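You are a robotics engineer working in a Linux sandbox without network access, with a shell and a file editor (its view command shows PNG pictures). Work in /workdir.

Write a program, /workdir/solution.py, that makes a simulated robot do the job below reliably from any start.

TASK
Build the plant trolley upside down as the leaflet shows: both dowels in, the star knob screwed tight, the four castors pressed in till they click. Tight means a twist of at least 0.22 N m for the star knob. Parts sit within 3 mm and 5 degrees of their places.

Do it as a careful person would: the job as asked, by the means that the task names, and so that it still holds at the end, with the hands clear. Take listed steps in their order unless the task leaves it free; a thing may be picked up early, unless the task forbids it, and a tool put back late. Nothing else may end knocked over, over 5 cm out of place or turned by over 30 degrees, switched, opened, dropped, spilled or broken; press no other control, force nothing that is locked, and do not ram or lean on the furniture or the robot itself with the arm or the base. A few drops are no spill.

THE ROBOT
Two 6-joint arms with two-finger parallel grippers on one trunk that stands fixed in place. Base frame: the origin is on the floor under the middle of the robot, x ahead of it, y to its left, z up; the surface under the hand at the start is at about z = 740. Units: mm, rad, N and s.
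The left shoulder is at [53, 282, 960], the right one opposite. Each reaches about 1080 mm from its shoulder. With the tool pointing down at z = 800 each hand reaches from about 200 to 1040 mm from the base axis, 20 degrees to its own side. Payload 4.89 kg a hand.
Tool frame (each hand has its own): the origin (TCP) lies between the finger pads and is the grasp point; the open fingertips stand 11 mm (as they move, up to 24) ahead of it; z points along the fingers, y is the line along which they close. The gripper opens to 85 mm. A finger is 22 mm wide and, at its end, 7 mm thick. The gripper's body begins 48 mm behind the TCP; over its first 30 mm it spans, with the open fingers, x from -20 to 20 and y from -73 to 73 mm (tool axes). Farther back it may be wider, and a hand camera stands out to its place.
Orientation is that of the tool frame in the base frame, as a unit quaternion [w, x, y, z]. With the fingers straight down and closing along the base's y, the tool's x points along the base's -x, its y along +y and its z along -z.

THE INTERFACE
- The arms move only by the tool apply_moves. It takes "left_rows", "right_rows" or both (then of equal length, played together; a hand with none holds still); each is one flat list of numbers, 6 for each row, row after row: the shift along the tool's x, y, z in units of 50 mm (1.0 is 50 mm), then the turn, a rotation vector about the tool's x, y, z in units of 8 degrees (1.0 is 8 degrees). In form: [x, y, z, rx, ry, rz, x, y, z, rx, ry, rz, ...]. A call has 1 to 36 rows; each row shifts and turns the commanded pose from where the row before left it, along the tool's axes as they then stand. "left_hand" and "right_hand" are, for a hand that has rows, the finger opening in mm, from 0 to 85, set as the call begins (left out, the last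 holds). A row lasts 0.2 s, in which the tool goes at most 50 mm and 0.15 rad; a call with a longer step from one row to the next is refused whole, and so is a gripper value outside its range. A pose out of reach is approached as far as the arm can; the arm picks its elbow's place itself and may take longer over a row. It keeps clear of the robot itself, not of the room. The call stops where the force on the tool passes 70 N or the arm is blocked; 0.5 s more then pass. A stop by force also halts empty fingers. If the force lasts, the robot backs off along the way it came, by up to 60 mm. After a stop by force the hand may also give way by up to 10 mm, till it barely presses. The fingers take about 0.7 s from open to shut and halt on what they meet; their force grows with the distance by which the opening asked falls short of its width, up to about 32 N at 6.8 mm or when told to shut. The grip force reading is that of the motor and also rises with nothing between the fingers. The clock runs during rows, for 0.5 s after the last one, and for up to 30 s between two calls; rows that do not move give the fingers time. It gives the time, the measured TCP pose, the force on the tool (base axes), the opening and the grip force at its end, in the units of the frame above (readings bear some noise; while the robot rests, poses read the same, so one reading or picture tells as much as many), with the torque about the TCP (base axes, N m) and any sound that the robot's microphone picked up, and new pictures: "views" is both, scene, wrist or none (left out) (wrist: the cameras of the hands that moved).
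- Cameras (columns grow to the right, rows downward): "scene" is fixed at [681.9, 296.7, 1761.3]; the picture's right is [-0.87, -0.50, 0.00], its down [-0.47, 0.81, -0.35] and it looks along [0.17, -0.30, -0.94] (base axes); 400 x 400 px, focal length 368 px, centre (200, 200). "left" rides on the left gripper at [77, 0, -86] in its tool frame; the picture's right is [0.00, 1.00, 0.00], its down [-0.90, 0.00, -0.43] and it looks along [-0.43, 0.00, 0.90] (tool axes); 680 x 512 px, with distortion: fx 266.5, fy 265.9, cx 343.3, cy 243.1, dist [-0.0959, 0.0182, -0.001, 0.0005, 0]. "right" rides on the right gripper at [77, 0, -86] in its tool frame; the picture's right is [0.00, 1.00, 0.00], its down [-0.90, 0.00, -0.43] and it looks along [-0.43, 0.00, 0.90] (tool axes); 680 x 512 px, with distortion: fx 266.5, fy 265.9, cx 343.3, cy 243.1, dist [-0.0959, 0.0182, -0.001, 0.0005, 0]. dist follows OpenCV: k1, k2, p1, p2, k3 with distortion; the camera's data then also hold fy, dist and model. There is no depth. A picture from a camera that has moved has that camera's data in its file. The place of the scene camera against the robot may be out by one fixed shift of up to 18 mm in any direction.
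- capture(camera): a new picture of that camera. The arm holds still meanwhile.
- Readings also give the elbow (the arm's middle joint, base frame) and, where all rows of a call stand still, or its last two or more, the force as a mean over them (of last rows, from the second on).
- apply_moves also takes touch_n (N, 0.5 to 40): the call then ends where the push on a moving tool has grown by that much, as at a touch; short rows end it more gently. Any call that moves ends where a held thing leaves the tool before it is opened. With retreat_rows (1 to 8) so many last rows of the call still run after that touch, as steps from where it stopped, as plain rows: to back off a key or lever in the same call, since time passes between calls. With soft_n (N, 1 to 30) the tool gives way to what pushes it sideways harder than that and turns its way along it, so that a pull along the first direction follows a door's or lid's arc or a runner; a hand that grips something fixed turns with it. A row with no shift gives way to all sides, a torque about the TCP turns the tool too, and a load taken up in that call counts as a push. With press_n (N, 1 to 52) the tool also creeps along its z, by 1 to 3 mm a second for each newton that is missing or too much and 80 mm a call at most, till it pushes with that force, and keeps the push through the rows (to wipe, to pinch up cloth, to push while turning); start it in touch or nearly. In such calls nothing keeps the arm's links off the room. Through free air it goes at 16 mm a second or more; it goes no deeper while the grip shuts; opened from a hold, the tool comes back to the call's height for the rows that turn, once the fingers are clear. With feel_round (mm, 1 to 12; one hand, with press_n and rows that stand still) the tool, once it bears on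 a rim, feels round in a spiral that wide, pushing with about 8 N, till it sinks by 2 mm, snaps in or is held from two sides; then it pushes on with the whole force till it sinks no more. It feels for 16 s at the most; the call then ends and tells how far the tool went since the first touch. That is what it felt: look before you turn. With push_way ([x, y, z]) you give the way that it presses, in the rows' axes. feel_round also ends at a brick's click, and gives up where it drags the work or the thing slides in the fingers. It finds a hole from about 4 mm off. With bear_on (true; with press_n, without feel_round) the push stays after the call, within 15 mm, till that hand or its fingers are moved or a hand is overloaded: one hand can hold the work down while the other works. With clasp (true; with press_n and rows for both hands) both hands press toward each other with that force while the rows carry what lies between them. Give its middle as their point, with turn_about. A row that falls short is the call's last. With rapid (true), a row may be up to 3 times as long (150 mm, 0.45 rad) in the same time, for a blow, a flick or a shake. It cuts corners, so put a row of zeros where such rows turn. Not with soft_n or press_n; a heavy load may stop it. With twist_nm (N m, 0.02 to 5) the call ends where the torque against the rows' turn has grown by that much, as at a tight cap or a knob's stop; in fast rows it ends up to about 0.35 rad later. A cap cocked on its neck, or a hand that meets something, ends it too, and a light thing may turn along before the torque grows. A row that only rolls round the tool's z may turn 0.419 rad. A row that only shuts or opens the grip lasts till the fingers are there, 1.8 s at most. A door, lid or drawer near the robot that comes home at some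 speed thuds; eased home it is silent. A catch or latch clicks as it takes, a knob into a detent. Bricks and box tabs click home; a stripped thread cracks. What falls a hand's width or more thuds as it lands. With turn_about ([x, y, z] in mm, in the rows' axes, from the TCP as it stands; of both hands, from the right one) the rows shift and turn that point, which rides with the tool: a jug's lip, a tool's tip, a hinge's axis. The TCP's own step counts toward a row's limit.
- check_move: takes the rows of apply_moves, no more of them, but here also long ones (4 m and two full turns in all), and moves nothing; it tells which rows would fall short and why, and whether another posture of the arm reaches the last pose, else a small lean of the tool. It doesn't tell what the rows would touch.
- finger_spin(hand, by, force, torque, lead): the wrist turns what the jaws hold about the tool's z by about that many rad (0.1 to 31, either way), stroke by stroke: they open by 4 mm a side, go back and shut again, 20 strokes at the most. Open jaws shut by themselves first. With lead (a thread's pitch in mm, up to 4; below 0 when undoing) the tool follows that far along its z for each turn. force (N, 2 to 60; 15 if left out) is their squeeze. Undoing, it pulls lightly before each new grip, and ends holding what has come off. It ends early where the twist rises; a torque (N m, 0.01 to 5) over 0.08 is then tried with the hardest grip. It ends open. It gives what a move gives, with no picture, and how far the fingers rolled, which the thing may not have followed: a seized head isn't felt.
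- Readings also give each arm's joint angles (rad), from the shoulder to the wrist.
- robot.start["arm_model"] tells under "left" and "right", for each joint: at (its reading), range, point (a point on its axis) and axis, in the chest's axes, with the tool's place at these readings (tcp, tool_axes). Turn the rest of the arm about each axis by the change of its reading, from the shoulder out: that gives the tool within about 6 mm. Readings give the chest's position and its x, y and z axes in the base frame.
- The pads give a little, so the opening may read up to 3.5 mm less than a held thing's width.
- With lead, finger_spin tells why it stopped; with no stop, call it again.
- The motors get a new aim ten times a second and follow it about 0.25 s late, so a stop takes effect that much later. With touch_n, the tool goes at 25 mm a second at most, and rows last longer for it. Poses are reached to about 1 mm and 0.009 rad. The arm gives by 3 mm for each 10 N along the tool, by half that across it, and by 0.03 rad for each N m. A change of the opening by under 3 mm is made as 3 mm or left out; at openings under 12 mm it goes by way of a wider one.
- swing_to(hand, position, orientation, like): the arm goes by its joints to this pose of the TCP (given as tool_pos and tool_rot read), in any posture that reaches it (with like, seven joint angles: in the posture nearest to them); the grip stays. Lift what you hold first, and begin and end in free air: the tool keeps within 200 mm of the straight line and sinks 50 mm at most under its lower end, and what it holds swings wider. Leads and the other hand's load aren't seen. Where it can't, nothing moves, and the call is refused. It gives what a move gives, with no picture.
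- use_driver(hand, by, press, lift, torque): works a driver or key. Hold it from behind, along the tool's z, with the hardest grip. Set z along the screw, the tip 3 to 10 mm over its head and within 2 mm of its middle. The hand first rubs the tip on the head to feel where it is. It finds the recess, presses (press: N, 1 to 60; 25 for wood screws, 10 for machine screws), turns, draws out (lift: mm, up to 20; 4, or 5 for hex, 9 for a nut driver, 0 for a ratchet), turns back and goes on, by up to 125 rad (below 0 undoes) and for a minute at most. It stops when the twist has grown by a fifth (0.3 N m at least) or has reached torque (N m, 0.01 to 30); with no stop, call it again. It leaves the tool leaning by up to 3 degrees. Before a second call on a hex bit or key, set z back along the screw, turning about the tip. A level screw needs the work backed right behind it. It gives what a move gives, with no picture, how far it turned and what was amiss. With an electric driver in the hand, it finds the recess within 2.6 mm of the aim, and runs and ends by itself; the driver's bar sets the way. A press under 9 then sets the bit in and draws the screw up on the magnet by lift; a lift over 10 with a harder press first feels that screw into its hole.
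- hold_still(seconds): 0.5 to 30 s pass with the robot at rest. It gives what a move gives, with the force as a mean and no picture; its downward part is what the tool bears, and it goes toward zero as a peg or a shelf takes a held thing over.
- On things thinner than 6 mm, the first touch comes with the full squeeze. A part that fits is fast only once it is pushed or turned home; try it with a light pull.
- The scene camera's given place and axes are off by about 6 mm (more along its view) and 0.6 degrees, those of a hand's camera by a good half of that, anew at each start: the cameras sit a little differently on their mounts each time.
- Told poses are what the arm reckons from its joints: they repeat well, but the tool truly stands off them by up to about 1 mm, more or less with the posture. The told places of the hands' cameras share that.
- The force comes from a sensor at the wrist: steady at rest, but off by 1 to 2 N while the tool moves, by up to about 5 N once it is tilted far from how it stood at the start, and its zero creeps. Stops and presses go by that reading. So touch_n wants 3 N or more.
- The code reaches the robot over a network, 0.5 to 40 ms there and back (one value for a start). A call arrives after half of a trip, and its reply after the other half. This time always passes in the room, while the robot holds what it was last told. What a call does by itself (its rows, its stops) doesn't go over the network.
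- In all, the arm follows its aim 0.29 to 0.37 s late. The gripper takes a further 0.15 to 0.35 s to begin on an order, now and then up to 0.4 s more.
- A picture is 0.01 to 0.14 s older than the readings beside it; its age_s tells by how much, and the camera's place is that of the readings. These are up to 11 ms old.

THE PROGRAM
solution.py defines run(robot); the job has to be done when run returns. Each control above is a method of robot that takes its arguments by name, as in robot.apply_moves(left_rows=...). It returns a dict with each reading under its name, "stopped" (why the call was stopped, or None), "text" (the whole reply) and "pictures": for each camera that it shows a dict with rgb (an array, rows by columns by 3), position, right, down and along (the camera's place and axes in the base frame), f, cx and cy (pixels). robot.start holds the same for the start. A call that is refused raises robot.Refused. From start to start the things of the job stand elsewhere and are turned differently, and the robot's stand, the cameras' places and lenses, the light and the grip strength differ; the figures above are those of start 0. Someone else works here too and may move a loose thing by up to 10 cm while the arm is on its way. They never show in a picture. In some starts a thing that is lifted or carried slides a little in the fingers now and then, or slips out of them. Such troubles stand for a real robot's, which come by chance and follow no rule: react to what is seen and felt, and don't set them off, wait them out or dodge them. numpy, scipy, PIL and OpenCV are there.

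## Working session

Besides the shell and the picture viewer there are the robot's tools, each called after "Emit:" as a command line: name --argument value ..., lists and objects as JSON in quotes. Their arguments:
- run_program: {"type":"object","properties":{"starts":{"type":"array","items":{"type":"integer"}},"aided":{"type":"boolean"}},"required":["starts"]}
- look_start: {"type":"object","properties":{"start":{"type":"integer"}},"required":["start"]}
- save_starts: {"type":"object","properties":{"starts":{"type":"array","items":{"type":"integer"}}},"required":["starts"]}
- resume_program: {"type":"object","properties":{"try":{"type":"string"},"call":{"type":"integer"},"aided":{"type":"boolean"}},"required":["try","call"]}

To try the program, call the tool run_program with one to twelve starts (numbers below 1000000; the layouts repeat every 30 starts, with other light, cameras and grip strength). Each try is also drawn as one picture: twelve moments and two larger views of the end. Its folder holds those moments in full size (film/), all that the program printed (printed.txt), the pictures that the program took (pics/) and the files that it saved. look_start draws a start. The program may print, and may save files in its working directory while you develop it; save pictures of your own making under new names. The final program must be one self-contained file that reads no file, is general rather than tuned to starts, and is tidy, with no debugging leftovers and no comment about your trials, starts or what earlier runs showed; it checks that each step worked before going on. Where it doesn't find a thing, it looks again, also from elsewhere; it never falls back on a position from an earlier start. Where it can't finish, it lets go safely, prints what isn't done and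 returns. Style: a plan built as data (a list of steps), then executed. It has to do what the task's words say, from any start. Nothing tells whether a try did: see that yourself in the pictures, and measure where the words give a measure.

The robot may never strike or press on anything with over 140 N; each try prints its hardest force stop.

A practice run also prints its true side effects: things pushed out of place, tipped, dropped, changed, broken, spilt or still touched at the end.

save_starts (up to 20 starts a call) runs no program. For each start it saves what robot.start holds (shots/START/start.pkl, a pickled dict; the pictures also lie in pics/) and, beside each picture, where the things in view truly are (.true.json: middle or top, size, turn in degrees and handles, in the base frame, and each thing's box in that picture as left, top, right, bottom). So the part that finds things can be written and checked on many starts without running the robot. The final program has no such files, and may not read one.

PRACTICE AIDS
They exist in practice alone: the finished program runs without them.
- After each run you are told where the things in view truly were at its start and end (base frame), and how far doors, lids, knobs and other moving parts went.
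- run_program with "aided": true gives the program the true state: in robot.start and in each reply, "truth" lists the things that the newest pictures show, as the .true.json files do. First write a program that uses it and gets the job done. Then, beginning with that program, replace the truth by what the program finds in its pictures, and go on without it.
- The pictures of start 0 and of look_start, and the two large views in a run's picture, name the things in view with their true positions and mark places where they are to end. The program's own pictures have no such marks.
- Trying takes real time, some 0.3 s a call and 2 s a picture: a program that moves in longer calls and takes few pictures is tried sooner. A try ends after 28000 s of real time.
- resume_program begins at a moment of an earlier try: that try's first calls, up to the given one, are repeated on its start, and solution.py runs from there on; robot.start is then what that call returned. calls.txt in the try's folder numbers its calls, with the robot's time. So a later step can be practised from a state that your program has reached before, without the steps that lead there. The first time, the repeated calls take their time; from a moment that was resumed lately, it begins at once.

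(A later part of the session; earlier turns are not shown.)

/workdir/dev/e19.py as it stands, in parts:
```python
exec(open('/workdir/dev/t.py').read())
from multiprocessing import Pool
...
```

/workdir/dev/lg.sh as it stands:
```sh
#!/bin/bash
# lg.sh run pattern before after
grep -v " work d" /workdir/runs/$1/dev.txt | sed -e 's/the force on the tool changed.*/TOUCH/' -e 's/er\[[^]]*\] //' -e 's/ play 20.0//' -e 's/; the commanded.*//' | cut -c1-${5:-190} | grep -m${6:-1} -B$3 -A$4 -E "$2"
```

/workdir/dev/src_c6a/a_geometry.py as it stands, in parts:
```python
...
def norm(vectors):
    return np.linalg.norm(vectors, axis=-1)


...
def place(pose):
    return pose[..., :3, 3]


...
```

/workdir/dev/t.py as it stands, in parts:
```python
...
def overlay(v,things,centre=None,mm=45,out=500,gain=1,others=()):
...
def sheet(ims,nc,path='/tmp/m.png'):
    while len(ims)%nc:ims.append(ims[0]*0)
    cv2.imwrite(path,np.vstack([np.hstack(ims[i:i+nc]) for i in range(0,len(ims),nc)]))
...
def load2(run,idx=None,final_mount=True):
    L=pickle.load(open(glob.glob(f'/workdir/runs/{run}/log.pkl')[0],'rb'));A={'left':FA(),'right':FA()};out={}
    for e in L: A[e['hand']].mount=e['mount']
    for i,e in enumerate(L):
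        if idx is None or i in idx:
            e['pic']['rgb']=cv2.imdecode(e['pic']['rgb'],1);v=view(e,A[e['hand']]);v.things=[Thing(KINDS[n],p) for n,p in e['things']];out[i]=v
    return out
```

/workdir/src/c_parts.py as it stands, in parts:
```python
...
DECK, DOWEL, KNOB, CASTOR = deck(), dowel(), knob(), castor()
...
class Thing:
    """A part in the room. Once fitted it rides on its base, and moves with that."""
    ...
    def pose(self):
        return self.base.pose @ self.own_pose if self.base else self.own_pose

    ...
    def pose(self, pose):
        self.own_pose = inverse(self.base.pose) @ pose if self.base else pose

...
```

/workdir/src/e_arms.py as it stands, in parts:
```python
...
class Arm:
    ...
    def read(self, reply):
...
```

View /workdir/runs/031_start62/film.png

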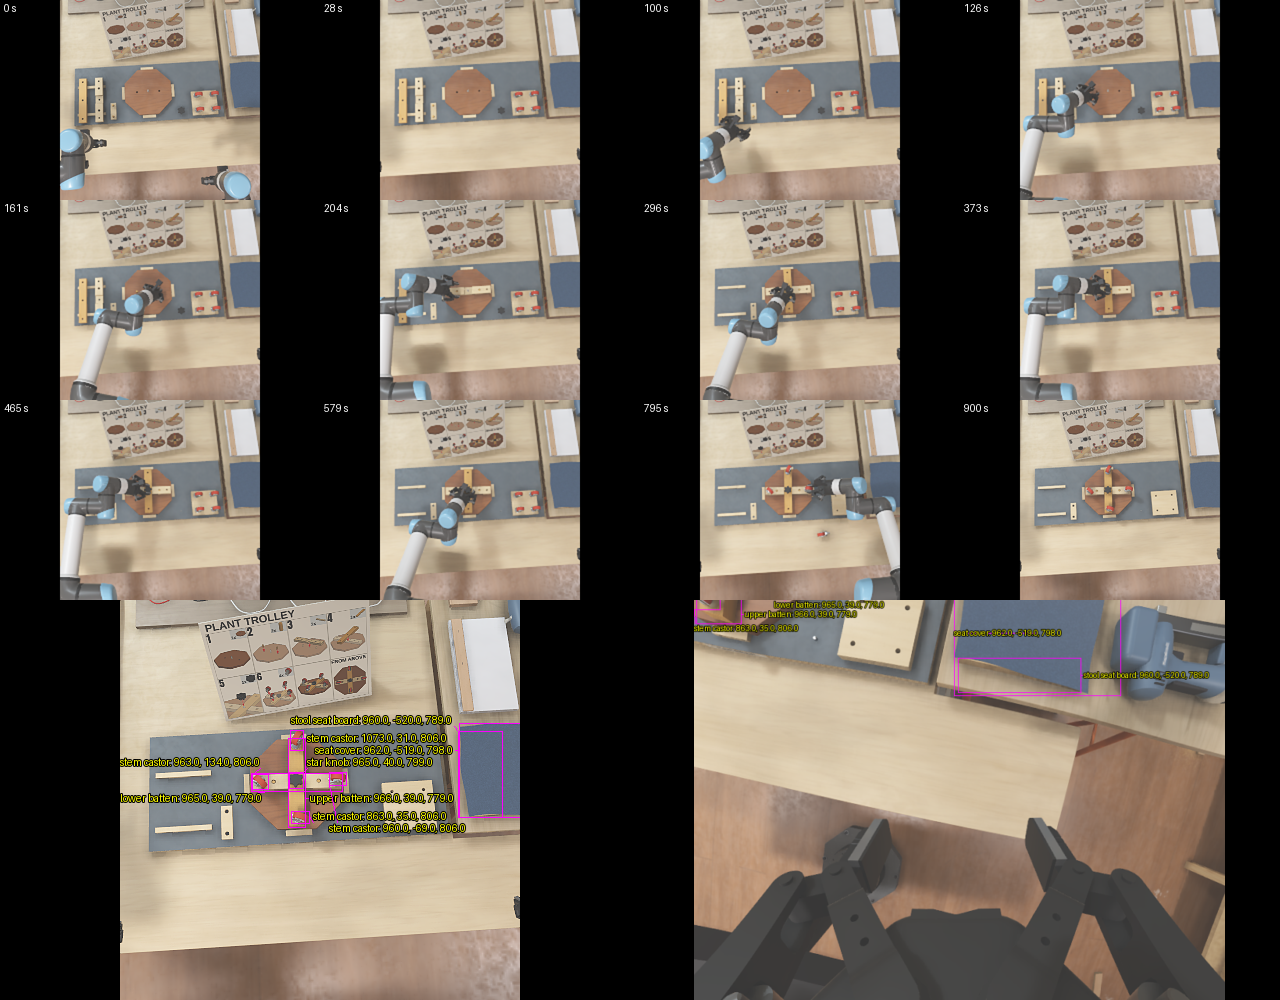

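```bash
cd /workdir; for s in 31 62 93 124 155 186; do echo == $s; grep -B9 "located star knob.*" runs/031_start$s/dev.txt | grep " T\[" | tail -7 | sed -e 's/p\[[^]]*\] e\[[^]]*\]//' -e 's/spare.*roll//' | cut -c1-130; grep -c "snap" runs/031_start$s/dev.txt; done; dev/lg.sh 031_start62 "slid too far" 6 22
```

```text
== 31
  [161 299s] l   er[ 0.  -0.1 -0. ] F[-1.5 -1.4 -2.6] T[-0.13, -0.08, -0.01] gap 35.5  101  
  [233 600s] l jaws=0 twist_nm=0.45  er[-0. -0. -0.] F[-1.  -1.3 -1.4] T[-0.19, -0.32, -0.25] gap 35.5  136 the torque grew by the
  [234 602s] l   er[0.  0.1 1.4] F[-1.8 -0.5 -0.5] T[0.08, 0.04, 0.22] gap 35.5  135  
  [235 603s] l   er[0.1 0.2 1.5] F[-1.1 -2.8 -1.2] T[0.03, -0.36, 0.44] gap 35.5  132  
  [236 604s] l   er[0.1 0.1 1.9] F[ 0.5 -3.9 -0.9] T[-0.09, 0.43, 0.65] gap 36.0  130  
  [237 605s] l   er[0.  0.2 2.1] F[-0.2 -4.6 -1. ] T[-0.06, 0.36, 0.84] gap 36.0  127  
  [238 606s] l   er[-0.   0.2  1.2] F[ 0.4 -4.3 -0.8] T[-0.1, 0.23, 0.43] gap 36.0  127  
8
== 62
  [231 609s] l   er[-0. -0.  2.] F[ 0.2 -3.5  1.8] T[-0.03, -0.14, 0.63] gap 35.5  141  
  [232 610s] l   er[0.  0.  2.4] F[ 0.6 -2.8  3. ] T[-0.01, 0.42, 0.51] gap 35.5  138  
  [233 612s] l   er[-0.1  0.1  2.3] F[-1.9 -2.2 -0.2] T[0.03, -0.46, 0.73] gap 35.5  135  
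  [234 613s] l   er[-0.   0.1  2.2] F[-1.4 -3.6 -0.1] T[-0.04, -0.46, 0.74] gap 35.5  132  
  [235 614s] l   er[-0.   0.1  2.5] F[-4.1 -2.3  0.6] T[0.06, -0.49, 0.71] gap 36.0  129  
  [236 616s] l   er[0.4 0.1 2.5] F[ 2.6 -6.1  0.3] T[0.04, 0.45, 0.88] gap 36.0  126  
  [237 617s] l   er[0.3 0.3 1.6] F[ 1.5 -5.3 -0.1] T[-0.11, -0.33, 0.65] gap 36.0  126  
8
== 93
  [168 316s] l   er[ 0.1  0.1 -0. ] F[-1.   1.5  0.1] T[0.05, -0.03, 0.1] gap 35.7  101  
  [240 619s] l jaws=0 twist_nm=0.45  er[ 0.  0. -0.] F[-1.5  0.1  1.2] T[0.03, -0.28, -0.28] gap 35.7  140 the torque grew by the 
  [241 620s] l   er[0.1 0.  1.3] F[-5.2  1.1  1.6] T[0.33, -0.29, 0.37] gap 35.7  139  
  [242 621s] l   er[0.2 0.1 1.8] F[-0.7  2.2  2.1] T[-0.2, 0.2, 0.42] gap 35.7  136  
  [243 623s] l   er[0.2 0.3 1.9] F[-2.9  0.3  1.6] T[-0.07, -0.03, 0.76] gap 36.0  133  
  [244 624s] l   er[0.2 0.2 2. ] F[-7.6  1.1  1.3] T[-0.03, -0.48, 0.68] gap 36.0  131  
  [245 625s] l   er[0.3 0.3 1. ] F[-7.5  1.5  1.5] T[0.03, -0.47, 0.38] gap 36.0  131  
8
== 124
  [235 633s] l jaws=0 twist_nm=0.45  er[ 0. -0.  0.] F[ 3.2 -1.6  3.5] T[0.39, 0.56, -0.58] gap 35.6  137 the torque grew by the a
  [236 634s] l   er[-0.  -0.2  1.9] F[ 3.5 -3.7  3.1] T[0.32, 0.34, -0.14] gap 35.6  136  
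  [237 636s] l   er[ 0.1 -0.2  2.5] F[ 3.  -1.6  2.5] T[0.25, 0.23, 0.11] gap 35.6  134  
  [238 637s] l   er[ 0.  -0.1  2.7] F[ 1.9 -4.4  2.8] T[0.36, 0.14, 0.33] gap 35.6  131  
  [239 638s] l   er[-0.2  0.   2.3] F[ 0.4 -4.6  1.7] T[0.24, -0.02, 0.41] gap 36.0  128  
  [240 640s] l   er[-0.2  0.   2.8] F[ 2.1 -5.4  3.6] T[0.54, 0.98, 0.11] gap 36.0  125  
  [241 641s] l   er[-0.3  0.2  1.7] F[-1.3 -3.4  3.1] T[0.37, 0.03, -0.18] gap 36.0  125  
8
== 155
  [238 616s] l jaws=0 twist_nm=0.45  er[0. 0. 0.] F[0.7 3.6 1.7] T[-0.16, -0.02, -0.67] gap 35.6  135 the torque grew by the amoun
  [239 617s] l   er[0.2 0.1 2. ] F[0.1 2.4 0.2] T[-0.2, -0.09, 0.24] gap 35.6  135  
  [240 618s] l   er[0.2 0.3 2.3] F[-5.6  3.4  2.5] T[-0.09, 0.12, 0.13] gap 35.6  132  
  [241 620s] l   er[0.  0.4 2.7] F[-4.1  0.9  1.5] T[-0.11, 0.47, 0.19] gap 35.6  130  
  [242 621s] l   er[0.2 0.6 2.7] F[-4.2 -0.4  0.9] T[-0.27, -0.38, 0.6] gap 36.0  126  
  [243 622s] l   er[-0.2  0.3  2.8] F[ 1.6 -4.1  0.8] T[-0.14, 0.57, 0.68] gap 36.0  123  
  [244 624s] l   er[-0.1  0.   1.8] F[-2.  -1.3  0.4] T[-0.4, -0.33, 0.57] gap 36.0  123  
8
== 186
  [244 618s] l   er[-0.   0.1  2. ] F[-1.3 -1.6 -1.7] T[-0.26, -0.47, 0.68] gap 35.6  141  
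  [245 619s] l   er[0.  0.2 2. ] F[-7.7  1.6 -1.1] T[-0.16, 0.05, 0.32] gap 35.6  138  
  [246 620s] l   er[0.1 0.3 2.2] F[-11.6   1.9  -0.5] T[0.04, -0.27, 0.6] gap 35.6  135  
  [247 622s] l   er[0.3 0.1 2. ] F[-5.7 -1.5 -1.8] T[-0.26, -0.47, 1.11] gap 35.6  132  
  [248 623s] l   er[0.2 0.3 2.3] F[-6.  -2.3 -1.9] T[-0.23, -0.51, 1.22] gap 36.0  129  
  [249 624s] l   er[0.2 0.4 2.3] F[-3.3 -5.5 -1.3] T[-0.09, -0.15, 1.17] gap 36.0  126  
  [250 625s] l   er[0.3 0.  1.5] F[-2.3 -4.9 -1.7] T[-0.24, -0.16, 0.74] gap 36.0  126  
8
  [290 712s] r  p[954.5 125.3 825.2] e[-0.1  0.1  0.8] F[2.4 1.6 1.1]  gap 22.8 spare 28 roll -165  snap
  v54 located castor at [961.6 132.  820.8] yaw -137.6 tilt 0.0 sup 0.78
PLAN castor [ 925.  -310.6  804.7] right cost 0.15 w 23 gc 0.0 askew 0 | az 89 lean 50 cam 0.8 spare 58 roll -70 -> [960.4 -71.4 819.8] az 78 lean 50 cam 0.8 spare 50 roll -111 
  v56 located castor at [ 925.3 -311.5  804.8] yaw -90.1 tilt 0.0 sup 0.75
  [306 740s] r jaws=0 p[ 925.2 -320.8  809.4] e[-0.1 -0.1 -0.1] F[0.  0.9 0.4]  gap 22.8 spare 54 roll -68  
  v57 hold d[-12.9  -0.    7.2   0.    4.    0. ] castor at [ 950.5 -117.7  846.1] yaw -102.0 tilt 4.1 sup 0.68
press in the castors: the castor has slid too far in the fingers
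  v58 hold d[-0.3  0.  -0.4 -0.  -0.1  0. ] castor at [722.7 -99.8 782.9] yaw 100.7 tilt 101.8 sup 0.69
  [313 755s] r touch_n=5 p[719.4 -80.4 764.1] e[0. 0. 0.] F[ 0.   1.4 -0.6]  gap 23.2 spare 94 roll -124 TOUCH
PLAN castor [ 845.6 -310.6  804.3] right cost 0.14 w 23 gc 0.0 askew 0 | az 90 lean 50 cam 0.8 spare 133 roll -66 -> [960.4 -71.4 819.8] az 78 lean 50 cam 0.8 spare 50 roll -111 
  v60 located castor at [ 845.3 -311.5  804.9] yaw -89.8 tilt 0.0 sup 0.78
  [324 777s] r jaws=0 p[ 844.9 -320.3  809.9] e[-0.4  0.4  0.2] F[ 0.8 -0.7 -0.4]  gap 22.8 spare 133 roll -66  
  v61 hold d[-0.1  0.1  0.1  0.   0.  -0. ] castor at [ 950.8 -115.2  860.2] yaw -101.9 tilt 0.4 sup 0.70
  v62 hold d[-0.1  0.1  0.   0.   0.  -0. ] castor at [959.6 -70.8 842.9] yaw -101.9 tilt 0.4 sup 0.68
  [333 793s] r touch_n=5 p[957.9 -79.9 827.1] e[-0.4 -0.   2.4] F[-0.1 -0.3  2.4]  gap 22.8 spare 52 roll -111  
  [334 795s] r  p[957.8 -80.4 825.9] e[-0.5 -0.5 15.4] F[-4.5 -1.3 23.3]  gap 22.8 spare 52 roll -111  snap
  [335 796s] r  p[958.  -80.2 826.1] e[-0.3 -0.4  0.7] F[ 0.6 -2.2  1.9]  gap 22.8 spare 51 roll -111  snap
  v64 located castor at [959.8 -71.4 820.6] yaw -102.2 tilt 0.0 sup 0.76
PLAN castor [722.8 -99.6 762.9] right cost 0.56 w 23 gc 0.1 askew 0 | az -80 lean 47 cam -0.7 spare 117 roll -117 -> [864.6  32.5 819.3] az 83 lean 55 cam 0.8 spare 105 roll -115 
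  v66 located castor at [ 722.5 -104.9  764.5] yaw 99.3 tilt 102.0 sup 0.57
  [350 822s] r jaws=0 p[721.8 -98.8 774.7] e[ 0.3  0.2 -0. ] F[ 0.3  1.3 -0.7]  gap 23.2 spare 119 roll -116  
  v67 hold d[-5.8  0.  13.1 -0.1  0.5  0.1] castor at [859.9  -4.3 847. ] yaw -97.0 tilt 0.5 sup 0.65
press in the castors: the castor has slid too far in the fingers
  v68 hold d[-0.5 -0.  -0.4 -0.  -0.1  0. ] castor at [722.9 -98.9 782.4] yaw 81.0 tilt 101.6 sup 0.62
  [357 841s] r touch_n=5 p[725.8 -79.5 774.4] e[0. 0. 0.] F[0.8 0.2 0.7]  gap 23.2 spare 46 roll -138 TOUCH
PLAN castor [722.5 -99.  760.2] right cost 0.55 w 23 gc 0.1 askew 0 | az -100 lean 47 cam -0.7 spare 56 roll -138 -> [861.8  33.2 819.3] az 68 lean 55 cam 0.8 spare 139 roll -137 
  v70 located castor at [722.2 -98.9 760.9] yaw 99.0 tilt 99.7 sup 0.76
  [370 863s] r jaws=0 p[723.1 -94.  771.9] e[ 0.6 -0.6  0.5] F[0.8 0.6 0.3]  gap 23.2 spare 74 roll -137  
  v71 hold d[ 0.8  0.1  0.8 -0.  -0.   0. ] castor at [845.8  -7.7 859. ] yaw -112.4 tilt 0.2 sup 0.77
```

Emit:
run_program --starts '[1027,2018,3009,4000,5021,6012,7003,8024,9015,10006,11027,12018]'

```text
start 1027: the program ran to its end; ended at 831 s after 375 calls; force stops 0; side effects: none; picture: runs/032_start1027/film.png
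truly, at the start (base frame, mm): lower batten middle [935.0, 302.0, 774.0], turned 0.0 degrees; upper batten middle [935.0, 388.0, 774.0], turned 0.0 degrees; locating dowel middle [840.0, 230.0, 768.0], turned -90.0 degrees; locating dowel middle [900.0, 230.0, 768.0], turned -90.0 degrees; star knob middle [850.0, -130.0, 766.0], turned 0.0 degrees; stem castor middle [845.0, -224.0, 790.0], turned -90.0 degrees; stem castor middle [845.0, -309.0, 790.0], turned -90.0 degrees; stem castor middle [925.0, -224.0, 790.0], turned -90.0 degrees; stem castor middle [925.0, -309.0, 790.0], turned -90.0 degrees
truly, at the end (base frame, mm): lower batten middle [966.0, 40.0, 779.0], turned -93.0 degrees; upper batten middle [966.0, 39.0, 779.0], turned -2.0 degrees; locating dowel middle [968.0, 100.0, 773.0], turned -96.0 degrees; star knob middle [965.0, 40.0, 799.0], turned -7.0 degrees; stem castor middle [1073.0, 31.0, 806.0], turned -32.0 degrees; stem castor middle [867.0, 35.0, 806.0], turned -78.0 degrees; stem castor middle [964.0, 134.0, 806.0], turned -138.0 degrees; stem castor middle [960.0, -69.0, 806.0], turned -98.0 degrees; seat cover middle [962.0, -519.0, 798.0], its own corners [[832.0, -636.0, 799.0], [1080.0, -641.0, 799.0], [1087.0, -409.0, 799.0], [839.0, -404.0, 799.0]], 100% lying open; stool seat board middle [960.0, -520.0, 789.0], turned 0.0 degrees
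truly, parts that move: island right top drawer slides from 0 (shut) to 351 (open) mm: 0 at the start, 0 to 0 on the way, 0 at the end
calls 375 views 69 cpu 118

start 2018: the program ran to its end; ended at 824 s after 368 calls; force stops 0; side effects: none; picture: runs/032_start2018/film.png
truly, at the start (base frame, mm): lower batten middle [935.0, 302.0, 774.0], turned 0.0 degrees; upper batten middle [935.0, 388.0, 774.0], turned 0.0 degrees; locating dowel middle [840.0, 230.0, 768.0], turned -90.0 degrees; locating dowel middle [900.0, 230.0, 768.0], turned -90.0 degrees; star knob middle [850.0, -130.0, 766.0], turned 0.0 degrees; stem castor middle [845.0, -224.0, 790.0], turned -90.0 degrees; stem castor middle [845.0, -309.0, 790.0], turned -90.0 degrees; stem castor middle [925.0, -224.0, 790.0], turned -90.0 degrees; stem castor middle [925.0, -309.0, 790.0], turned -90.0 degrees; seat cover middle [962.0, -519.0, 798.0], its own corners [[832.0, -636.0, 799.0], [1080.0, -641.0, 799.0], [1087.0, -409.0, 799.0], [839.0, -404.0, 799.0]], 100% lying open; stool seat board middle [960.0, -520.0, 789.0], turned 0.0 degrees
truly, at the end (base frame, mm): lower batten middle [965.0, 39.0, 779.0], turned -92.0 degrees; upper batten middle [966.0, 39.0, 779.0], turned -2.0 degrees; locating dowel middle [967.0, 100.0, 773.0], turned -101.0 degrees; star knob middle [965.0, 40.0, 799.0], turned -6.0 degrees; stem castor middle [1073.0, 30.0, 806.0], turned -32.0 degrees; stem castor middle [868.0, 35.0, 806.0], turned -77.0 degrees; stem castor middle [963.0, 134.0, 806.0], turned -137.0 degrees; stem castor middle [960.0, -69.0, 806.0], turned -97.0 degrees; seat cover middle [962.0, -519.0, 798.0], its own corners [[832.0, -636.0, 799.0], [1080.0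, -641.0, 799.0], [1087.0, -409.0, 799.0], [839.0, -404.0, 799.0]], 100% lying open; stool seat board middle [960.0, -520.0, 789.0], turned 0.0 degrees
truly, parts that move: island right top drawer slides from 0 (shut) to 351 (open) mm: 0 at the start, 0 to 0 on the way, 0 at the end
calls 368 views 67 cpu 114

start 3009: the program ran to its end; ended at 840 s after 375 calls; force stops 0; side effects: none; picture: runs/032_start3009/film.png
truly, at the start (base frame, mm): lower batten middle [935.0, 302.0, 774.0], turned 0.0 degrees; upper batten middle [935.0, 388.0, 774.0], turned 0.0 degrees; locating dowel middle [840.0, 230.0, 768.0], turned -90.0 degrees; locating dowel middle [900.0, 230.0, 768.0], turned -90.0 degrees; star knob middle [850.0, -130.0, 766.0], turned 0.0 degrees; stem castor middle [845.0, -224.0, 790.0], turned -90.0 degrees; stem castor middle [845.0, -309.0, 790.0], turned -90.0 degrees; stem castor middle [925.0, -224.0, 790.0], turned -90.0 degrees; stem castor middle [925.0, -309.0, 790.0], turned -90.0 degrees
truly, at the end (base frame, mm): lower batten middle [967.0, 42.0, 779.0], turned -90.0 degrees; upper batten middle [967.0, 41.0, 779.0], turned -1.0 degrees; locating dowel middle [967.0, 101.0, 773.0], turned -98.0 degrees; star knob middle [966.0, 41.0, 799.0], turned -8.0 degrees; stem castor middle [1075.0, 36.0, 806.0], turned -31.0 degrees; stem castor middle [869.0, 34.0, 806.0], turned -80.0 degrees; stem castor middle [962.0, 136.0, 806.0], turned -135.0 degrees; stem castor middle [965.0, -67.0, 806.0], turned -100.0 degrees; seat cover middle [962.0, -519.0, 798.0], its own corners [[832.0, -636.0, 799.0], [1080.0, -641.0, 799.0], [1087.0, -409.0, 799.0], [839.0, -404.0, 799.0]], 100% lying open; stool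 seat board middle [960.0, -520.0, 789.0], turned 0.0 degrees
truly, parts that move: island right top drawer slides from 0 (shut) to 351 (open) mm: 0 at the start, 0 to 0 on the way, 0 at the end
calls 375 views 67 cpu 118

start 4000: the program ran to its end; ended at 918 s after 393 calls; force stops 0; side effects: none; picture: runs/032_start4000/film.png
truly, at the start (base frame, mm): lower batten middle [935.0, 302.0, 774.0], turned 0.0 degrees; upper batten middle [935.0, 388.0, 774.0], turned 0.0 degrees; locating dowel middle [840.0, 230.0, 768.0], turned -90.0 degrees; locating dowel middle [900.0, 230.0, 768.0], turned -90.0 degrees; star knob middle [850.0, -130.0, 766.0], turned 0.0 degrees; stem castor middle [845.0, -224.0, 790.0], turned -90.0 degrees; stem castor middle [845.0, -309.0, 790.0], turned -90.0 degrees; stem castor middle [925.0, -224.0, 790.0], turned -90.0 degrees; stem castor middle [925.0, -309.0, 790.0], turned -90.0 degrees
truly, at the end (base frame, mm): lower batten middle [965.0, 39.0, 779.0], turned -92.0 degrees; upper batten middle [965.0, 39.0, 779.0], turned -2.0 degrees; locating dowel middle [967.0, 100.0, 773.0], turned -108.0 degrees; star knob middle [965.0, 40.0, 799.0], turned -10.0 degrees; stem castor middle [1072.0, 30.0, 806.0], turned -32.0 degrees; stem castor middle [961.0, -69.0, 806.0], turned -98.0 degrees; stem castor middle [962.0, 133.0, 806.0], turned -136.0 degrees; stem castor middle [871.0, 50.0, 806.0], turned 51.0 degrees; seat cover middle [962.0, -519.0, 798.0], its own corners [[832.0, -636.0, 799.0], [1080.0, -641.0, 799.0], [1087.0, -409.0, 799.0], [839.0, -404.0, 799.0]], 100% lying open; stool seat board middle [960.0, -520.0, 789.0], turned 0.0 degrees
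truly, parts that move: island right top drawer slides from 0 (shut) to 351 (open) mm: 0 at the start, 0 to 0 on the way, 0 at the end
press in the castors: the castor slipped out of the fingers
calls 393 views 71 cpu 131

start 5021: the program ran to its end; ended at 847 s after 363 calls; force stops 0; side effects: none; picture: runs/032_start5021/film.png
truly, at the start (base frame, mm): lower batten middle [935.0, 302.0, 774.0], turned 0.0 degrees; upper batten middle [935.0, 388.0, 774.0], turned 0.0 degrees; locating dowel middle [840.0, 230.0, 768.0], turned -90.0 degrees; locating dowel middle [900.0, 230.0, 768.0], turned -90.0 degrees; star knob middle [850.0, -130.0, 766.0], turned 0.0 degrees; stem castor middle [845.0, -224.0, 790.0], turned -90.0 degrees; stem castor middle [845.0, -309.0, 790.0], turned -90.0 degrees; stem castor middle [925.0, -224.0, 790.0], turned -90.0 degrees; stem castor middle [925.0, -309.0, 790.0], turned -90.0 degrees; trolley deck middle [965.0, 40.0, 776.0], turned -90.0 degrees
truly, at the end (base frame, mm): lower batten middle [966.0, 40.0, 779.0], turned -92.0 degrees; upper batten middle [966.0, 40.0, 779.0], turned -2.0 degrees; locating dowel middle [968.0, 100.0, 773.0], turned -105.0 degrees; star knob middle [965.0, 40.0, 799.0], turned -12.0 degrees; stem castor middle [1073.0, 31.0, 806.0], turned -32.0 degrees; stem castor middle [868.0, 35.0, 806.0], turned -77.0 degrees; stem castor middle [964.0, 134.0, 806.0], turned -137.0 degrees; stem castor middle [961.0, -68.0, 806.0], turned -97.0 degrees; seat cover middle [962.0, -519.0, 798.0], its own corners [[832.0, -636.0, 799.0], [1080.0, -641.0, 799.0], [1087.0, -409.0, 799.0], [839.0, -404.0, 799.0]], 100% lying open; stool seat board middle [960.0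, -520.0, 789.0], turned 0.0 degrees
truly, parts that move: island right top drawer slides from 0 (shut) to 351 (open) mm: 0 at the start, 0 to 0 on the way, 0 at the end
calls 363 views 67 cpu 111

start 6012: the program ran to its end; ended at 817 s after 358 calls; force stops 0; side effects: none; picture: runs/032_start6012/film.png
truly, at the start (base frame, mm): lower batten middle [935.0, 302.0, 774.0], turned 0.0 degrees; upper batten middle [935.0, 388.0, 774.0], turned 0.0 degrees; locating dowel middle [840.0, 230.0, 768.0], turned -90.0 degrees; locating dowel middle [900.0, 230.0, 768.0], turned -90.0 degrees; star knob middle [850.0, -130.0, 766.0], turned 0.0 degrees; stem castor middle [845.0, -224.0, 790.0], turned -90.0 degrees; stem castor middle [845.0, -309.0, 790.0], turned -90.0 degrees; stem castor middle [925.0, -224.0, 790.0], turned -90.0 degrees; stem castor middle [925.0, -309.0, 790.0], turned -90.0 degrees
truly, at the end (base frame, mm): lower batten middle [966.0, 40.0, 779.0], turned -92.0 degrees; upper batten middle [966.0, 40.0, 779.0], turned -2.0 degrees; locating dowel middle [967.0, 100.0, 773.0], turned -102.0 degrees; star knob middle [965.0, 40.0, 799.0], turned -8.0 degrees; stem castor middle [1073.0, 31.0, 806.0], turned -32.0 degrees; stem castor middle [868.0, 35.0, 806.0], turned -77.0 degrees; stem castor middle [963.0, 134.0, 806.0], turned -137.0 degrees; stem castor middle [961.0, -69.0, 806.0], turned -97.0 degrees; seat cover middle [962.0, -519.0, 798.0], its own corners [[832.0, -636.0, 799.0], [1080.0, -641.0, 799.0], [1087.0, -409.0, 799.0], [839.0, -404.0, 799.0]], 100% lying open; stool seat board middle [960.0, -520.0, 789.0], turned 0.0 degrees
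truly, parts that move: island right top drawer slides from 0 (shut) to 351 (open) mm: 0 at the start, 0 to 0 on the way, 0 at the end
calls 358 views 67 cpu 114

start 7003: the program ran to its end; ended at 832 s after 362 calls; force stops 0; side effects: none; picture: runs/032_start7003/film.png
truly, at the start (base frame, mm): lower batten middle [935.0, 302.0, 774.0], turned 0.0 degrees; upper batten middle [935.0, 388.0, 774.0], turned 0.0 degrees; locating dowel middle [840.0, 230.0, 768.0], turned -90.0 degrees; locating dowel middle [900.0, 230.0, 768.0], turned -90.0 degrees; star knob middle [850.0, -130.0, 766.0], turned 0.0 degrees; stem castor middle [845.0, -224.0, 790.0], turned -90.0 degrees; stem castor middle [845.0, -309.0, 790.0], turned -90.0 degrees; stem castor middle [925.0, -224.0, 790.0], turned -90.0 degrees; stem castor middle [925.0, -309.0, 790.0], turned -90.0 degrees; trolley deck middle [965.0, 40.0, 776.0], turned -90.0 degrees; trolley kit board middle [965.0, 40.0, 756.0], turned -90.0 degrees
truly, at the end (base frame, mm): lower batten middle [966.0, 39.0, 779.0], turned -92.0 degrees; upper batten middle [966.0, 39.0, 779.0], turned -2.0 degrees; locating dowel middle [968.0, 100.0, 773.0], turned -102.0 degrees; locating dowel middle [963.0, -20.0, 773.0], turned -107.0 degrees; star knob middle [965.0, 40.0, 799.0], turned -7.0 degrees; stem castor middle [1073.0, 31.0, 806.0], turned -32.0 degrees; stem castor middle [868.0, 34.0, 806.0], turned -77.0 degrees; stem castor middle [963.0, 134.0, 806.0], turned -137.0 degrees; stem castor middle [961.0, -69.0, 806.0], turned -97.0 degrees; seat cover middle [962.0, -519.0, 798.0], its own corners [[832.0, -636.0, 799.0], [1080.0, -641.0, 799.0], [1087.0, -409.0, 799.0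], [839.0, -404.0, 799.0]], 100% lying open; stool seat board middle [960.0, -520.0, 789.0], turned 0.0 degrees
truly, parts that move: island right top drawer slides from 0 (shut) to 351 (open) mm: 0 at the start, 0 to 0 on the way, 0 at the end
calls 362 views 67 cpu 117

start 8024: the program ran to its end; ended at 847 s after 365 calls; force stops 0; side effects: none; picture: runs/032_start8024/film.png
truly, at the start (base frame, mm): lower batten middle [935.0, 302.0, 774.0], turned 0.0 degrees; upper batten middle [935.0, 388.0, 774.0], turned 0.0 degrees; locating dowel middle [840.0, 230.0, 768.0], turned -90.0 degrees; locating dowel middle [900.0, 230.0, 768.0], turned -90.0 degrees; star knob middle [850.0, -130.0, 766.0], turned 0.0 degrees; stem castor middle [845.0, -224.0, 790.0], turned -90.0 degrees; stem castor middle [845.0, -309.0, 790.0], turned -90.0 degrees; stem castor middle [925.0, -224.0, 790.0], turned -90.0 degrees; stem castor middle [925.0, -309.0, 790.0], turned -90.0 degrees; trolley deck middle [965.0, 40.0, 776.0], turned -90.0 degrees; trolley kit board middle [965.0, 40.0, 756.0], turned -90.0 degrees
truly, at the end (base frame, mm): lower batten middle [966.0, 39.0, 779.0], turned -92.0 degrees; upper batten middle [965.0, 39.0, 779.0], turned -2.0 degrees; locating dowel middle [967.0, 100.0, 773.0], turned -102.0 degrees; star knob middle [965.0, 40.0, 799.0], turned -7.0 degrees; stem castor middle [1073.0, 31.0, 806.0], turned -32.0 degrees; stem castor middle [868.0, 34.0, 806.0], turned -75.0 degrees; stem castor middle [963.0, 133.0, 806.0], turned -138.0 degrees; stem castor middle [960.0, -69.0, 806.0], turned -97.0 degrees; seat cover middle [962.0, -519.0, 798.0], its own corners [[832.0, -636.0, 799.0], [1080.0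, -641.0, 799.0], [1087.0, -409.0, 799.0], [839.0, -404.0, 799.0]], 100% lying open; stool seat board middle [960.0, -520.0, 789.0], turned 0.0 degrees
truly, parts that move: island right top drawer slides from 0 (shut) to 351 (open) mm: 0 at the start, 0 to 0 on the way, 0 at the end
calls 365 views 67 cpu 111

start 9015: the program ran to its end; ended at 954 s after 438 calls; force stops 0; side effects: none; picture: runs/032_start9015/film.png
truly, at the start (base frame, mm): lower batten middle [935.0, 302.0, 774.0], turned 0.0 degrees; upper batten middle [935.0, 388.0, 774.0], turned 0.0 degrees; locating dowel middle [840.0, 230.0, 768.0], turned -90.0 degrees; locating dowel middle [900.0, 230.0, 768.0], turned -90.0 degrees; star knob middle [850.0, -130.0, 766.0], turned 0.0 degrees; stem castor middle [845.0, -224.0, 790.0], turned -90.0 degrees; stem castor middle [845.0, -309.0, 790.0], turned -90.0 degrees; stem castor middle [925.0, -224.0, 790.0], turned -90.0 degrees; stem castor middle [925.0, -309.0, 790.0], turned -90.0 degrees
truly, at the end (base frame, mm): lower batten middle [965.0, 40.0, 779.0], turned -92.0 degrees; upper batten middle [965.0, 39.0, 779.0], turned -2.0 degrees; locating dowel middle [962.0, -20.0, 773.0], turned -107.0 degrees; star knob middle [965.0, 40.0, 799.0], turned -20.0 degrees; stem castor middle [1073.0, 31.0, 806.0], turned -32.0 degrees; stem castor middle [960.0, -69.0, 806.0], turned -97.0 degrees; stem castor middle [963.0, 134.0, 806.0], turned -138.0 degrees; stem castor middle [865.0, 35.0, 806.0], turned -93.0 degrees; seat cover middle [962.0, -519.0, 798.0], its own corners [[832.0, -636.0, 799.0], [1080.0, -641.0, 799.0], [1087.0, -409.0, 799.0], [839.0, -404.0, 799.0]], 100% lying open; stool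 seat board middle [960.0, -520.0, 789.0], turned 0.0 degrees
truly, parts that move: island right top drawer slides from 0 (shut) to 351 (open) mm: 0 at the start, 0 to 0 on the way, 0 at the end
press in the castors: the castor has slid too far in the fingers
press in the castors: the castor does not lie as that grip needs it
press in the castors: the castor does not lie as that grip needs it
press in the castors: the castor did not click
press in the castors: the castor does not lie as that grip needs it
calls 438 views 83 cpu 137

start 10006: the program ran to its end; ended at 878 s after 369 calls; force stops 0; side effects: none; picture: runs/032_start10006/film.png
truly, at the start (base frame, mm): lower batten middle [935.0, 302.0, 774.0], turned 0.0 degrees; upper batten middle [935.0, 388.0, 774.0], turned 0.0 degrees; locating dowel middle [840.0, 230.0, 768.0], turned -90.0 degrees; locating dowel middle [900.0, 230.0, 768.0], turned -90.0 degrees; star knob middle [850.0, -130.0, 766.0], turned 0.0 degrees; stem castor middle [845.0, -224.0, 790.0], turned -90.0 degrees; stem castor middle [845.0, -309.0, 790.0], turned -90.0 degrees; stem castor middle [925.0, -224.0, 790.0], turned -90.0 degrees; stem castor middle [925.0, -309.0, 790.0], turned -90.0 degrees
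truly, at the end (base frame, mm): lower batten middle [966.0, 40.0, 779.0], turned -92.0 degrees; upper batten middle [966.0, 39.0, 779.0], turned -2.0 degrees; locating dowel middle [968.0, 100.0, 773.0], turned -108.0 degrees; star knob middle [965.0, 40.0, 799.0], turned -9.0 degrees; stem castor middle [1073.0, 30.0, 806.0], turned -32.0 degrees; stem castor middle [868.0, 35.0, 806.0], turned -77.0 degrees; stem castor middle [964.0, 134.0, 806.0], turned -137.0 degrees; stem castor middle [961.0, -69.0, 806.0], turned -98.0 degrees; seat cover middle [962.0, -519.0, 798.0], its own corners [[832.0, -636.0, 799.0], [1080.0, -641.0, 799.0], [1087.0, -409.0, 799.0], [839.0, -404.0, 799.0]], 100% lying open; stool seat board middle [960.0, -520.0, 789.0], turned 0.0 degrees
truly, parts that move: island right top drawer slides from 0 (shut) to 351 (open) mm: 0 at the start, 0 to 0 on the way, 0 at the end; first panel cam turns from 0 (shut) to 170 (open) degrees: -0 at the start, -0 to -0 on the way, -0 at the end
calls 369 views 67 cpu 118

start 11027: the program ran to its end; ended at 834 s after 360 calls; force stops 0; side effects: none; picture: runs/032_start11027/film.png
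truly, at the start (base frame, mm): lower batten middle [935.0, 302.0, 774.0], turned 0.0 degrees; upper batten middle [935.0, 388.0, 774.0], turned 0.0 degrees; locating dowel middle [840.0, 230.0, 768.0], turned -90.0 degrees; locating dowel middle [900.0, 230.0, 768.0], turned -90.0 degrees; star knob middle [850.0, -130.0, 766.0], turned 0.0 degrees; stem castor middle [845.0, -224.0, 790.0], turned -90.0 degrees; stem castor middle [845.0, -309.0, 790.0], turned -90.0 degrees; stem castor middle [925.0, -224.0, 790.0], turned -90.0 degrees; stem castor middle [925.0, -309.0, 790.0], turned -90.0 degrees; seat cover middle [962.0, -519.0, 798.0], its own corners [[832.0, -636.0, 799.0], [1080.0, -641.0, 799.0], [1087.0, -409.0, 799.0], [839.0, -404.0, 799.0]], 100% lying open; stool seat board middle [960.0, -520.0, 789.0], turned 0.0 degrees
truly, at the end (base frame, mm): lower batten middle [965.0, 39.0, 779.0], turned -93.0 degrees; upper batten middle [965.0, 39.0, 779.0], turned -2.0 degrees; locating dowel middle [968.0, 100.0, 773.0], turned -99.0 degrees; star knob middle [965.0, 40.0, 799.0], turned -12.0 degrees; stem castor middle [1072.0, 31.0, 806.0], turned -32.0 degrees; stem castor middle [867.0, 35.0, 806.0], turned -77.0 degrees; stem castor middle [964.0, 134.0, 806.0], turned -138.0 degrees; stem castor middle [959.0, -69.0, 806.0], turned -97.0 degrees; seat cover middle [962.0, -519.0, 798.0], its own corners [[832.0, -636.0, 799.0], [1080.0, -641.0, 799.0], [1087.0, -409.0, 799.0], [839.0, -404.0, 799.0]], 100% lying open; stool seat board middle [960.0, -520.0, 789.0], turned 0.0 degrees
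truly, parts that move: island right top drawer slides from 0 (shut) to 351 (open) mm: 0 at the start, 0 to 0 on the way, 0 at the end
calls 360 views 67 cpu 114

start 12018: the program ran to its end; ended at 836 s after 357 calls; force stops 0; side effects: none; picture: runs/032_start12018/film.png
truly, at the start (base frame, mm): lower batten middle [935.0, 302.0, 774.0], turned 0.0 degrees; upper batten middle [935.0, 388.0, 774.0], turned 0.0 degrees; locating dowel middle [840.0, 230.0, 768.0], turned -90.0 degrees; locating dowel middle [900.0, 230.0, 768.0], turned -90.0 degrees; star knob middle [850.0, -130.0, 766.0], turned 0.0 degrees; stem castor middle [845.0, -224.0, 790.0], turned -90.0 degrees; stem castor middle [845.0, -309.0, 790.0], turned -90.0 degrees; stem castor middle [925.0, -224.0, 790.0], turned -90.0 degrees; stem castor middle [925.0, -309.0, 790.0], turned -90.0 degrees; trolley deck middle [965.0, 40.0, 776.0], turned -90.0 degrees; trolley kit board middle [965.0, 40.0, 756.0], turned -90.0 degrees
truly, at the end (base frame, mm): lower batten middle [965.0, 40.0, 779.0], turned -93.0 degrees; upper batten middle [965.0, 39.0, 779.0], turned -3.0 degrees; locating dowel middle [968.0, 100.0, 773.0], turned -102.0 degrees; star knob middle [965.0, 40.0, 799.0], turned -8.0 degrees; stem castor middle [1072.0, 30.0, 806.0], turned -33.0 degrees; stem castor middle [867.0, 36.0, 806.0], turned -78.0 degrees; stem castor middle [963.0, 134.0, 806.0], turned -137.0 degrees; stem castor middle [960.0, -68.0, 806.0], turned -97.0 degrees; seat cover middle [962.0, -519.0, 798.0], its own corners [[832.0, -636.0, 799.0], [1080.0, -641.0, 799.0], [1087.0, -409.0, 799.0], [839.0, -404.0, 799.0]], 100% lying open; stool seat board middle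 [960.0, -520.0, 789.0], turned 0.0 degrees
truly, parts that move: island right top drawer slides from 0 (shut) to 351 (open) mm: 0 at the start, 0 to 0 on the way, 0 at the end
calls 357 views 67 cpu 110
```

```bash
cd /workdir; dev/lg.sh 032_start9015 "slid too far" 4 60 170; grep -l crack runs/03[12]_*/dev.txt runs/03[12]_*/calls.txt
```

```text
  [326 759s] r jaws=0 p[ 925.  -321.1  808.8] e[-0.2 -0.9 -0.6] F[0.3 0.7 2.6]  gap 22.9 spare 55 roll -68  
  v57 hold d[-0.3  0.1 -0.   0.  -0.  -0. ] castor at [ 954.3 -116.5  859. ] yaw -97.7 tilt 0.5 sup 0.72
  v58 MISTAKEN -> castor at [960.8 -71.9 844.4] yaw 81.9 tilt 70.8 sup 0.37
  v58 hold d[   2.1    0.5   19.5 -179.5   -0.    13.6] castor at [960.8 -71.9 844.5] yaw 81.9 tilt 70.8 sup 0.59
press in the castors: the castor has slid too far in the fingers
  [333 771s] r jaws=None p[ 715.2 -108.7  786.1] e[-0.2  0.4  3.5] F[2.  1.9 9.4]  gap 22.9 spare 296 roll -104  
  [334 773s] r  p[ 715.3 -108.6  786.2] e[-0.2  0.5  3.6] F[ 0.7  2.  17.5]  gap 22.9 spare 296 roll -104  
  [335 774s] r  p[ 715.3 -109.2  785.8] e[-0.1 -0.   3.1] F[ 0.3  3.5 25.5]  gap 22.9 spare 296 roll -105  
  v59 MISTAKEN -> castor at [717.8 -98.3 782.9] yaw -100.0 tilt 26.7 sup 0.22
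  v59 hold d[   2.3    1.    20.7 -176.8   -0.    33.5] castor at [717.9 -98.3 782.9] yaw -100.0 tilt 26.6 sup 0.70
  [337 777s] r touch_n=5 p[ 715.3 -108.8  785.2] e[0. 0. 0.] F[-0.4  2.   2.9]  gap 22.9 spare 295 roll -105 TOUCH
PLAN castor [717.8 -97.9 782.3] right cost 0.01 w 23 gc 0.0 askew 0 | az 80 lean 50 cam 0.8 spare 290 roll -105 -> [960.2 -70.3 819.8] az 83 lean 50 cam 0.8 spare 36 roll
  v61 MISTAKEN -> castor at [ 719.6 -103.5  778.9] yaw -104.0 tilt 45.6 sup 0.29
  v61 located castor at [ 721.3 -102.5  770.2] yaw -113.1 tilt 0.0 sup 0.46
press in the castors: the castor does not lie as that grip needs it
PLAN castor [ 721.3 -102.5  770.2] right cost 0.01 w 23 gc 0.0 askew 0 | az 67 lean 50 cam 0.8 spare 316 roll -124 -> [957.4 -69.6 819.8] az 68 lean 50 cam 0.8 spare 76 r
  v63 MISTAKEN -> castor at [ 721.5 -101.1  764.1] yaw 63.2 tilt 45.3 sup 0.38
  v63 located castor at [ 722.6 -100.5  757.9] yaw 58.5 tilt 58.0 sup 0.50
press in the castors: the castor does not lie as that grip needs it
PLAN castor [ 722.6 -100.5  757.9] right cost 0.06 w 23 gc 0.1 askew 0 | az -122 lean 3 cam -0.1 spare 184 roll -137 -> [966.6 -49.6 819.8] az 63 lean 55 cam 0.8 spare 78
  v65 located castor at [ 720.3 -104.   757.2] yaw 59.7 tilt 58.0 sup 0.47
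  [357 809s] r jaws=0 p[ 717.8 -108.2  771.9] e[-0.  -0.  -0.2] F[ 0.  -1.1 -0.2]  gap 22.9 spare 188 roll -136  
  v66 hold d[-3.4 -0.1  3.8  0.  -3.2 -0.1] castor at [946.5 -89.4 854.4] yaw 62.5 tilt 3.0 sup 0.53
  v67 hold d[-0.3 -0.  -0.2 -0.  -0.  -0.1] castor at [966.5 -50.5 843. ] yaw 62.4 tilt 0.3 sup 0.48
  [364 823s] r touch_n=5 p[959.6 -64.2 828.7] e[0.6 0.1 0.6] F[-0.6  1.2  1.8]  gap 22.9 spare 80 roll -138  
  [365 825s] r  p[959.2 -64.1 822.8] e[ 0.2  0.2 10.6] F[-2.2  1.6 18.9]  gap 22.9 spare 80 roll -138  
  [366 827s] r  p[959.4 -63.  821. ] e[ 0.4  1.3 18.8] F[-0.3  5.2 32.5]  gap 22.9 spare 79 roll -138  
  [367 828s] r  p[959.6 -63.1 820.7] e[ 0.6  1.2 20.4] F[ 0.3  6.1 34.5]  gap 22.9 spare 79 roll -139  
  [370 832s] r  p[959.2 -64.3 825.6] e[0.2 0.  0.3] F[0.  1.5 1.2]  gap 22.9 spare 80 roll -138  
  [371 834s] r  p[959.1 -64.4 821.4] e[ 0.1 -0.   0.1] F[-0.1  1.6  2. ]  gap 22.9 spare 79 roll -138  
press in the castors: the castor did not click
  v68 hold d[-1.2  0.  -0.9 -0.  -4.3  0.1] castor at [719.3  -2.6 783.2] yaw 59.5 tilt 62.2 sup 0.50
  [376 844s] r touch_n=5 p[720.2   0.8 771.4] e[0. 0. 0.] F[ 0.4 -0.4  1.3]  gap 22.9 spare 162 roll -142 TOUCH
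PLAN castor [720.2   0.9 753.8] right cost 0.05 w 23 gc 0.1 askew 0 | az -120 lean 3 cam -0.1 spare 136 roll -143 -> [967.2 -50.3 819.4] az 58 lean 55 cam 0.8 spare 86 ro
  v70 MISTAKEN -> castor at [719.2  -0.2 757.8] yaw -90.9 tilt 81.1 sup 0.37
  v70 located castor at [719.3   0.  759.5] yaw -94.2 tilt 80.4 sup 0.57
press in the castors: the castor does not lie as that grip needs it
PLAN castor [ 845.3 -310.7  803.5] right cost 0.14 w 23 gc 0.0 askew 0 | az 90 lean 50 cam 0.8 spare 133 roll -66 -> [959.9 -70.5 819.4] az 83 lean 50 cam 0.8 spare 37 ro
  v72 located castor at [ 845.2 -310.8  804.2] yaw -89.9 tilt 0.0 sup 0.76
  [391 870s] r jaws=0 p[ 845.2 -319.4  809.2] e[-0.   0.6  0.2] F[0.2 1.3 2.3]  gap 22.9 spare 132 roll -66  
  v73 hold d[-0.   0.3  0.2 -0.   0.   0. ] castor at [ 954.3 -115.4  859. ] yaw -97.1 tilt 0.1 sup 0.69
  v74 hold d[-0.5 -0.1 -0.5  0.  -0.  -0. ] castor at [960.5 -71.6 842. ] yaw -97.2 tilt 0.1 sup 0.66
  [399 884s] r touch_n=5 p[958.6 -79.5 826.7] e[-0.4 -0.3  1.8] F[0.2 1.8 4.5]  gap 22.9 spare 37 roll -104  
  [400 886s] r  p[958.5 -79.8 825.4] e[-0.5 -0.6 15.2] F[-4.3  2.  28. ]  gap 22.9 spare 38 roll -104  snap
  [401 887s] r  p[958.7 -79.3 825.7] e[-0.3 -0.1  0.8] F[0.6 1.8 2.8]  gap 22.9 spare 37 roll -104  snap
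  v76 located castor at [959.8 -72.2 823.2] yaw -97.4 tilt 0.0 sup 0.73
PLAN castor [719.3   0.  759.5] left cost 0.54 w 23 gc 0.0 askew 0 | az 48 lean 31 cam -0.5 spare 157 roll 89 -> [865.2  33.1 820.3] az -92 lean 50 cam 0.8 spare 93 roll 
  [408 901s] r jaws=None p[ 619.3 -458.5 1031.5] e[-0.6  1.4  1.5] F[ 0.4 -0.3 -0.6]  gap 85.3 spare 361 roll -147  
  v78 located castor at [716.1  -4.6 758.6] yaw -122.8 tilt 58.0 sup 0.57
  [418 919s] l jaws=0 p[718.   -2.3 773. ] e[ 0.3 -0.2  0.6] F[ 0.3 -0.4 -0.3]  gap 23.1 spare 144 roll 83  
  v79 hold d[-2.   0.5 -1.7 -0.   3.   0.2] castor at [866.6  80.9 860.5] yaw -92.1 tilt 3.0 sup 0.65
  v80 hold d[-0.1 -0.2 -0.2  0.  -0.   0. ] castor at [865.1  33.9 841.4] yaw -92.3 tilt 0.1 sup 0.64
  [429 937s] l touch_n=5 p[865.4  44.7 826.5] e[0. 0. 0.] F[0.1 0.1 1.8]  gap 23.1 spare 91 roll 94 TOUCH
  [430 939s] l  p[865.7  44.9 824.8] e[ 0.3  0.2 14.8] F[-5.6  0.8 28.2]  gap 22.9 spare 92 roll 93  snap
  [431 941s] l  p[865.7  44.8 824.8] e[0.3 0.1 0.5] F[0.1 0.3 3.9]  gap 22.9 spare 91 roll 93  snap
  v82 located castor at [864.9  33.8 819.9] yaw -92.6 tilt 0.0 sup 0.78
done: press in the castors
calls 438 views 83 cpu 137
```

```bash
cd /workdir; cat > dev/e18.py <<'E'
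exec(open('/workdir/dev/t.py').read())
V=load2('032_start9015',[57,58,59,60,61,62,63,64,65,66,67,68,69,70,71,77,78,79])
ims=[]
for i in (58,59,60,61,63,65,66,67,68,69,70,78):
    v=V[i]; n=V.get(i+1,v)
    if v.e['load']:
        h=(n.e['load'] or v.e['load'])[1]; t=Thing(CASTOR,v.hand.pose@h)
    else:
        t=min([t for t in n.things if t.kind is CASTOR],key=lambda t:norm(t.at-place(v.hand.pose)))
    im=overlay(v,[t],centre=t.at,mm=55,out=330); cv2.putText(im,str(i),(5,20),0,.7,(0,255,255),2); ims.append(im)
sheet(ims,4)
E
rm -f /tmp/m.png; python dev/e18.py
```

```text
(no output)
```

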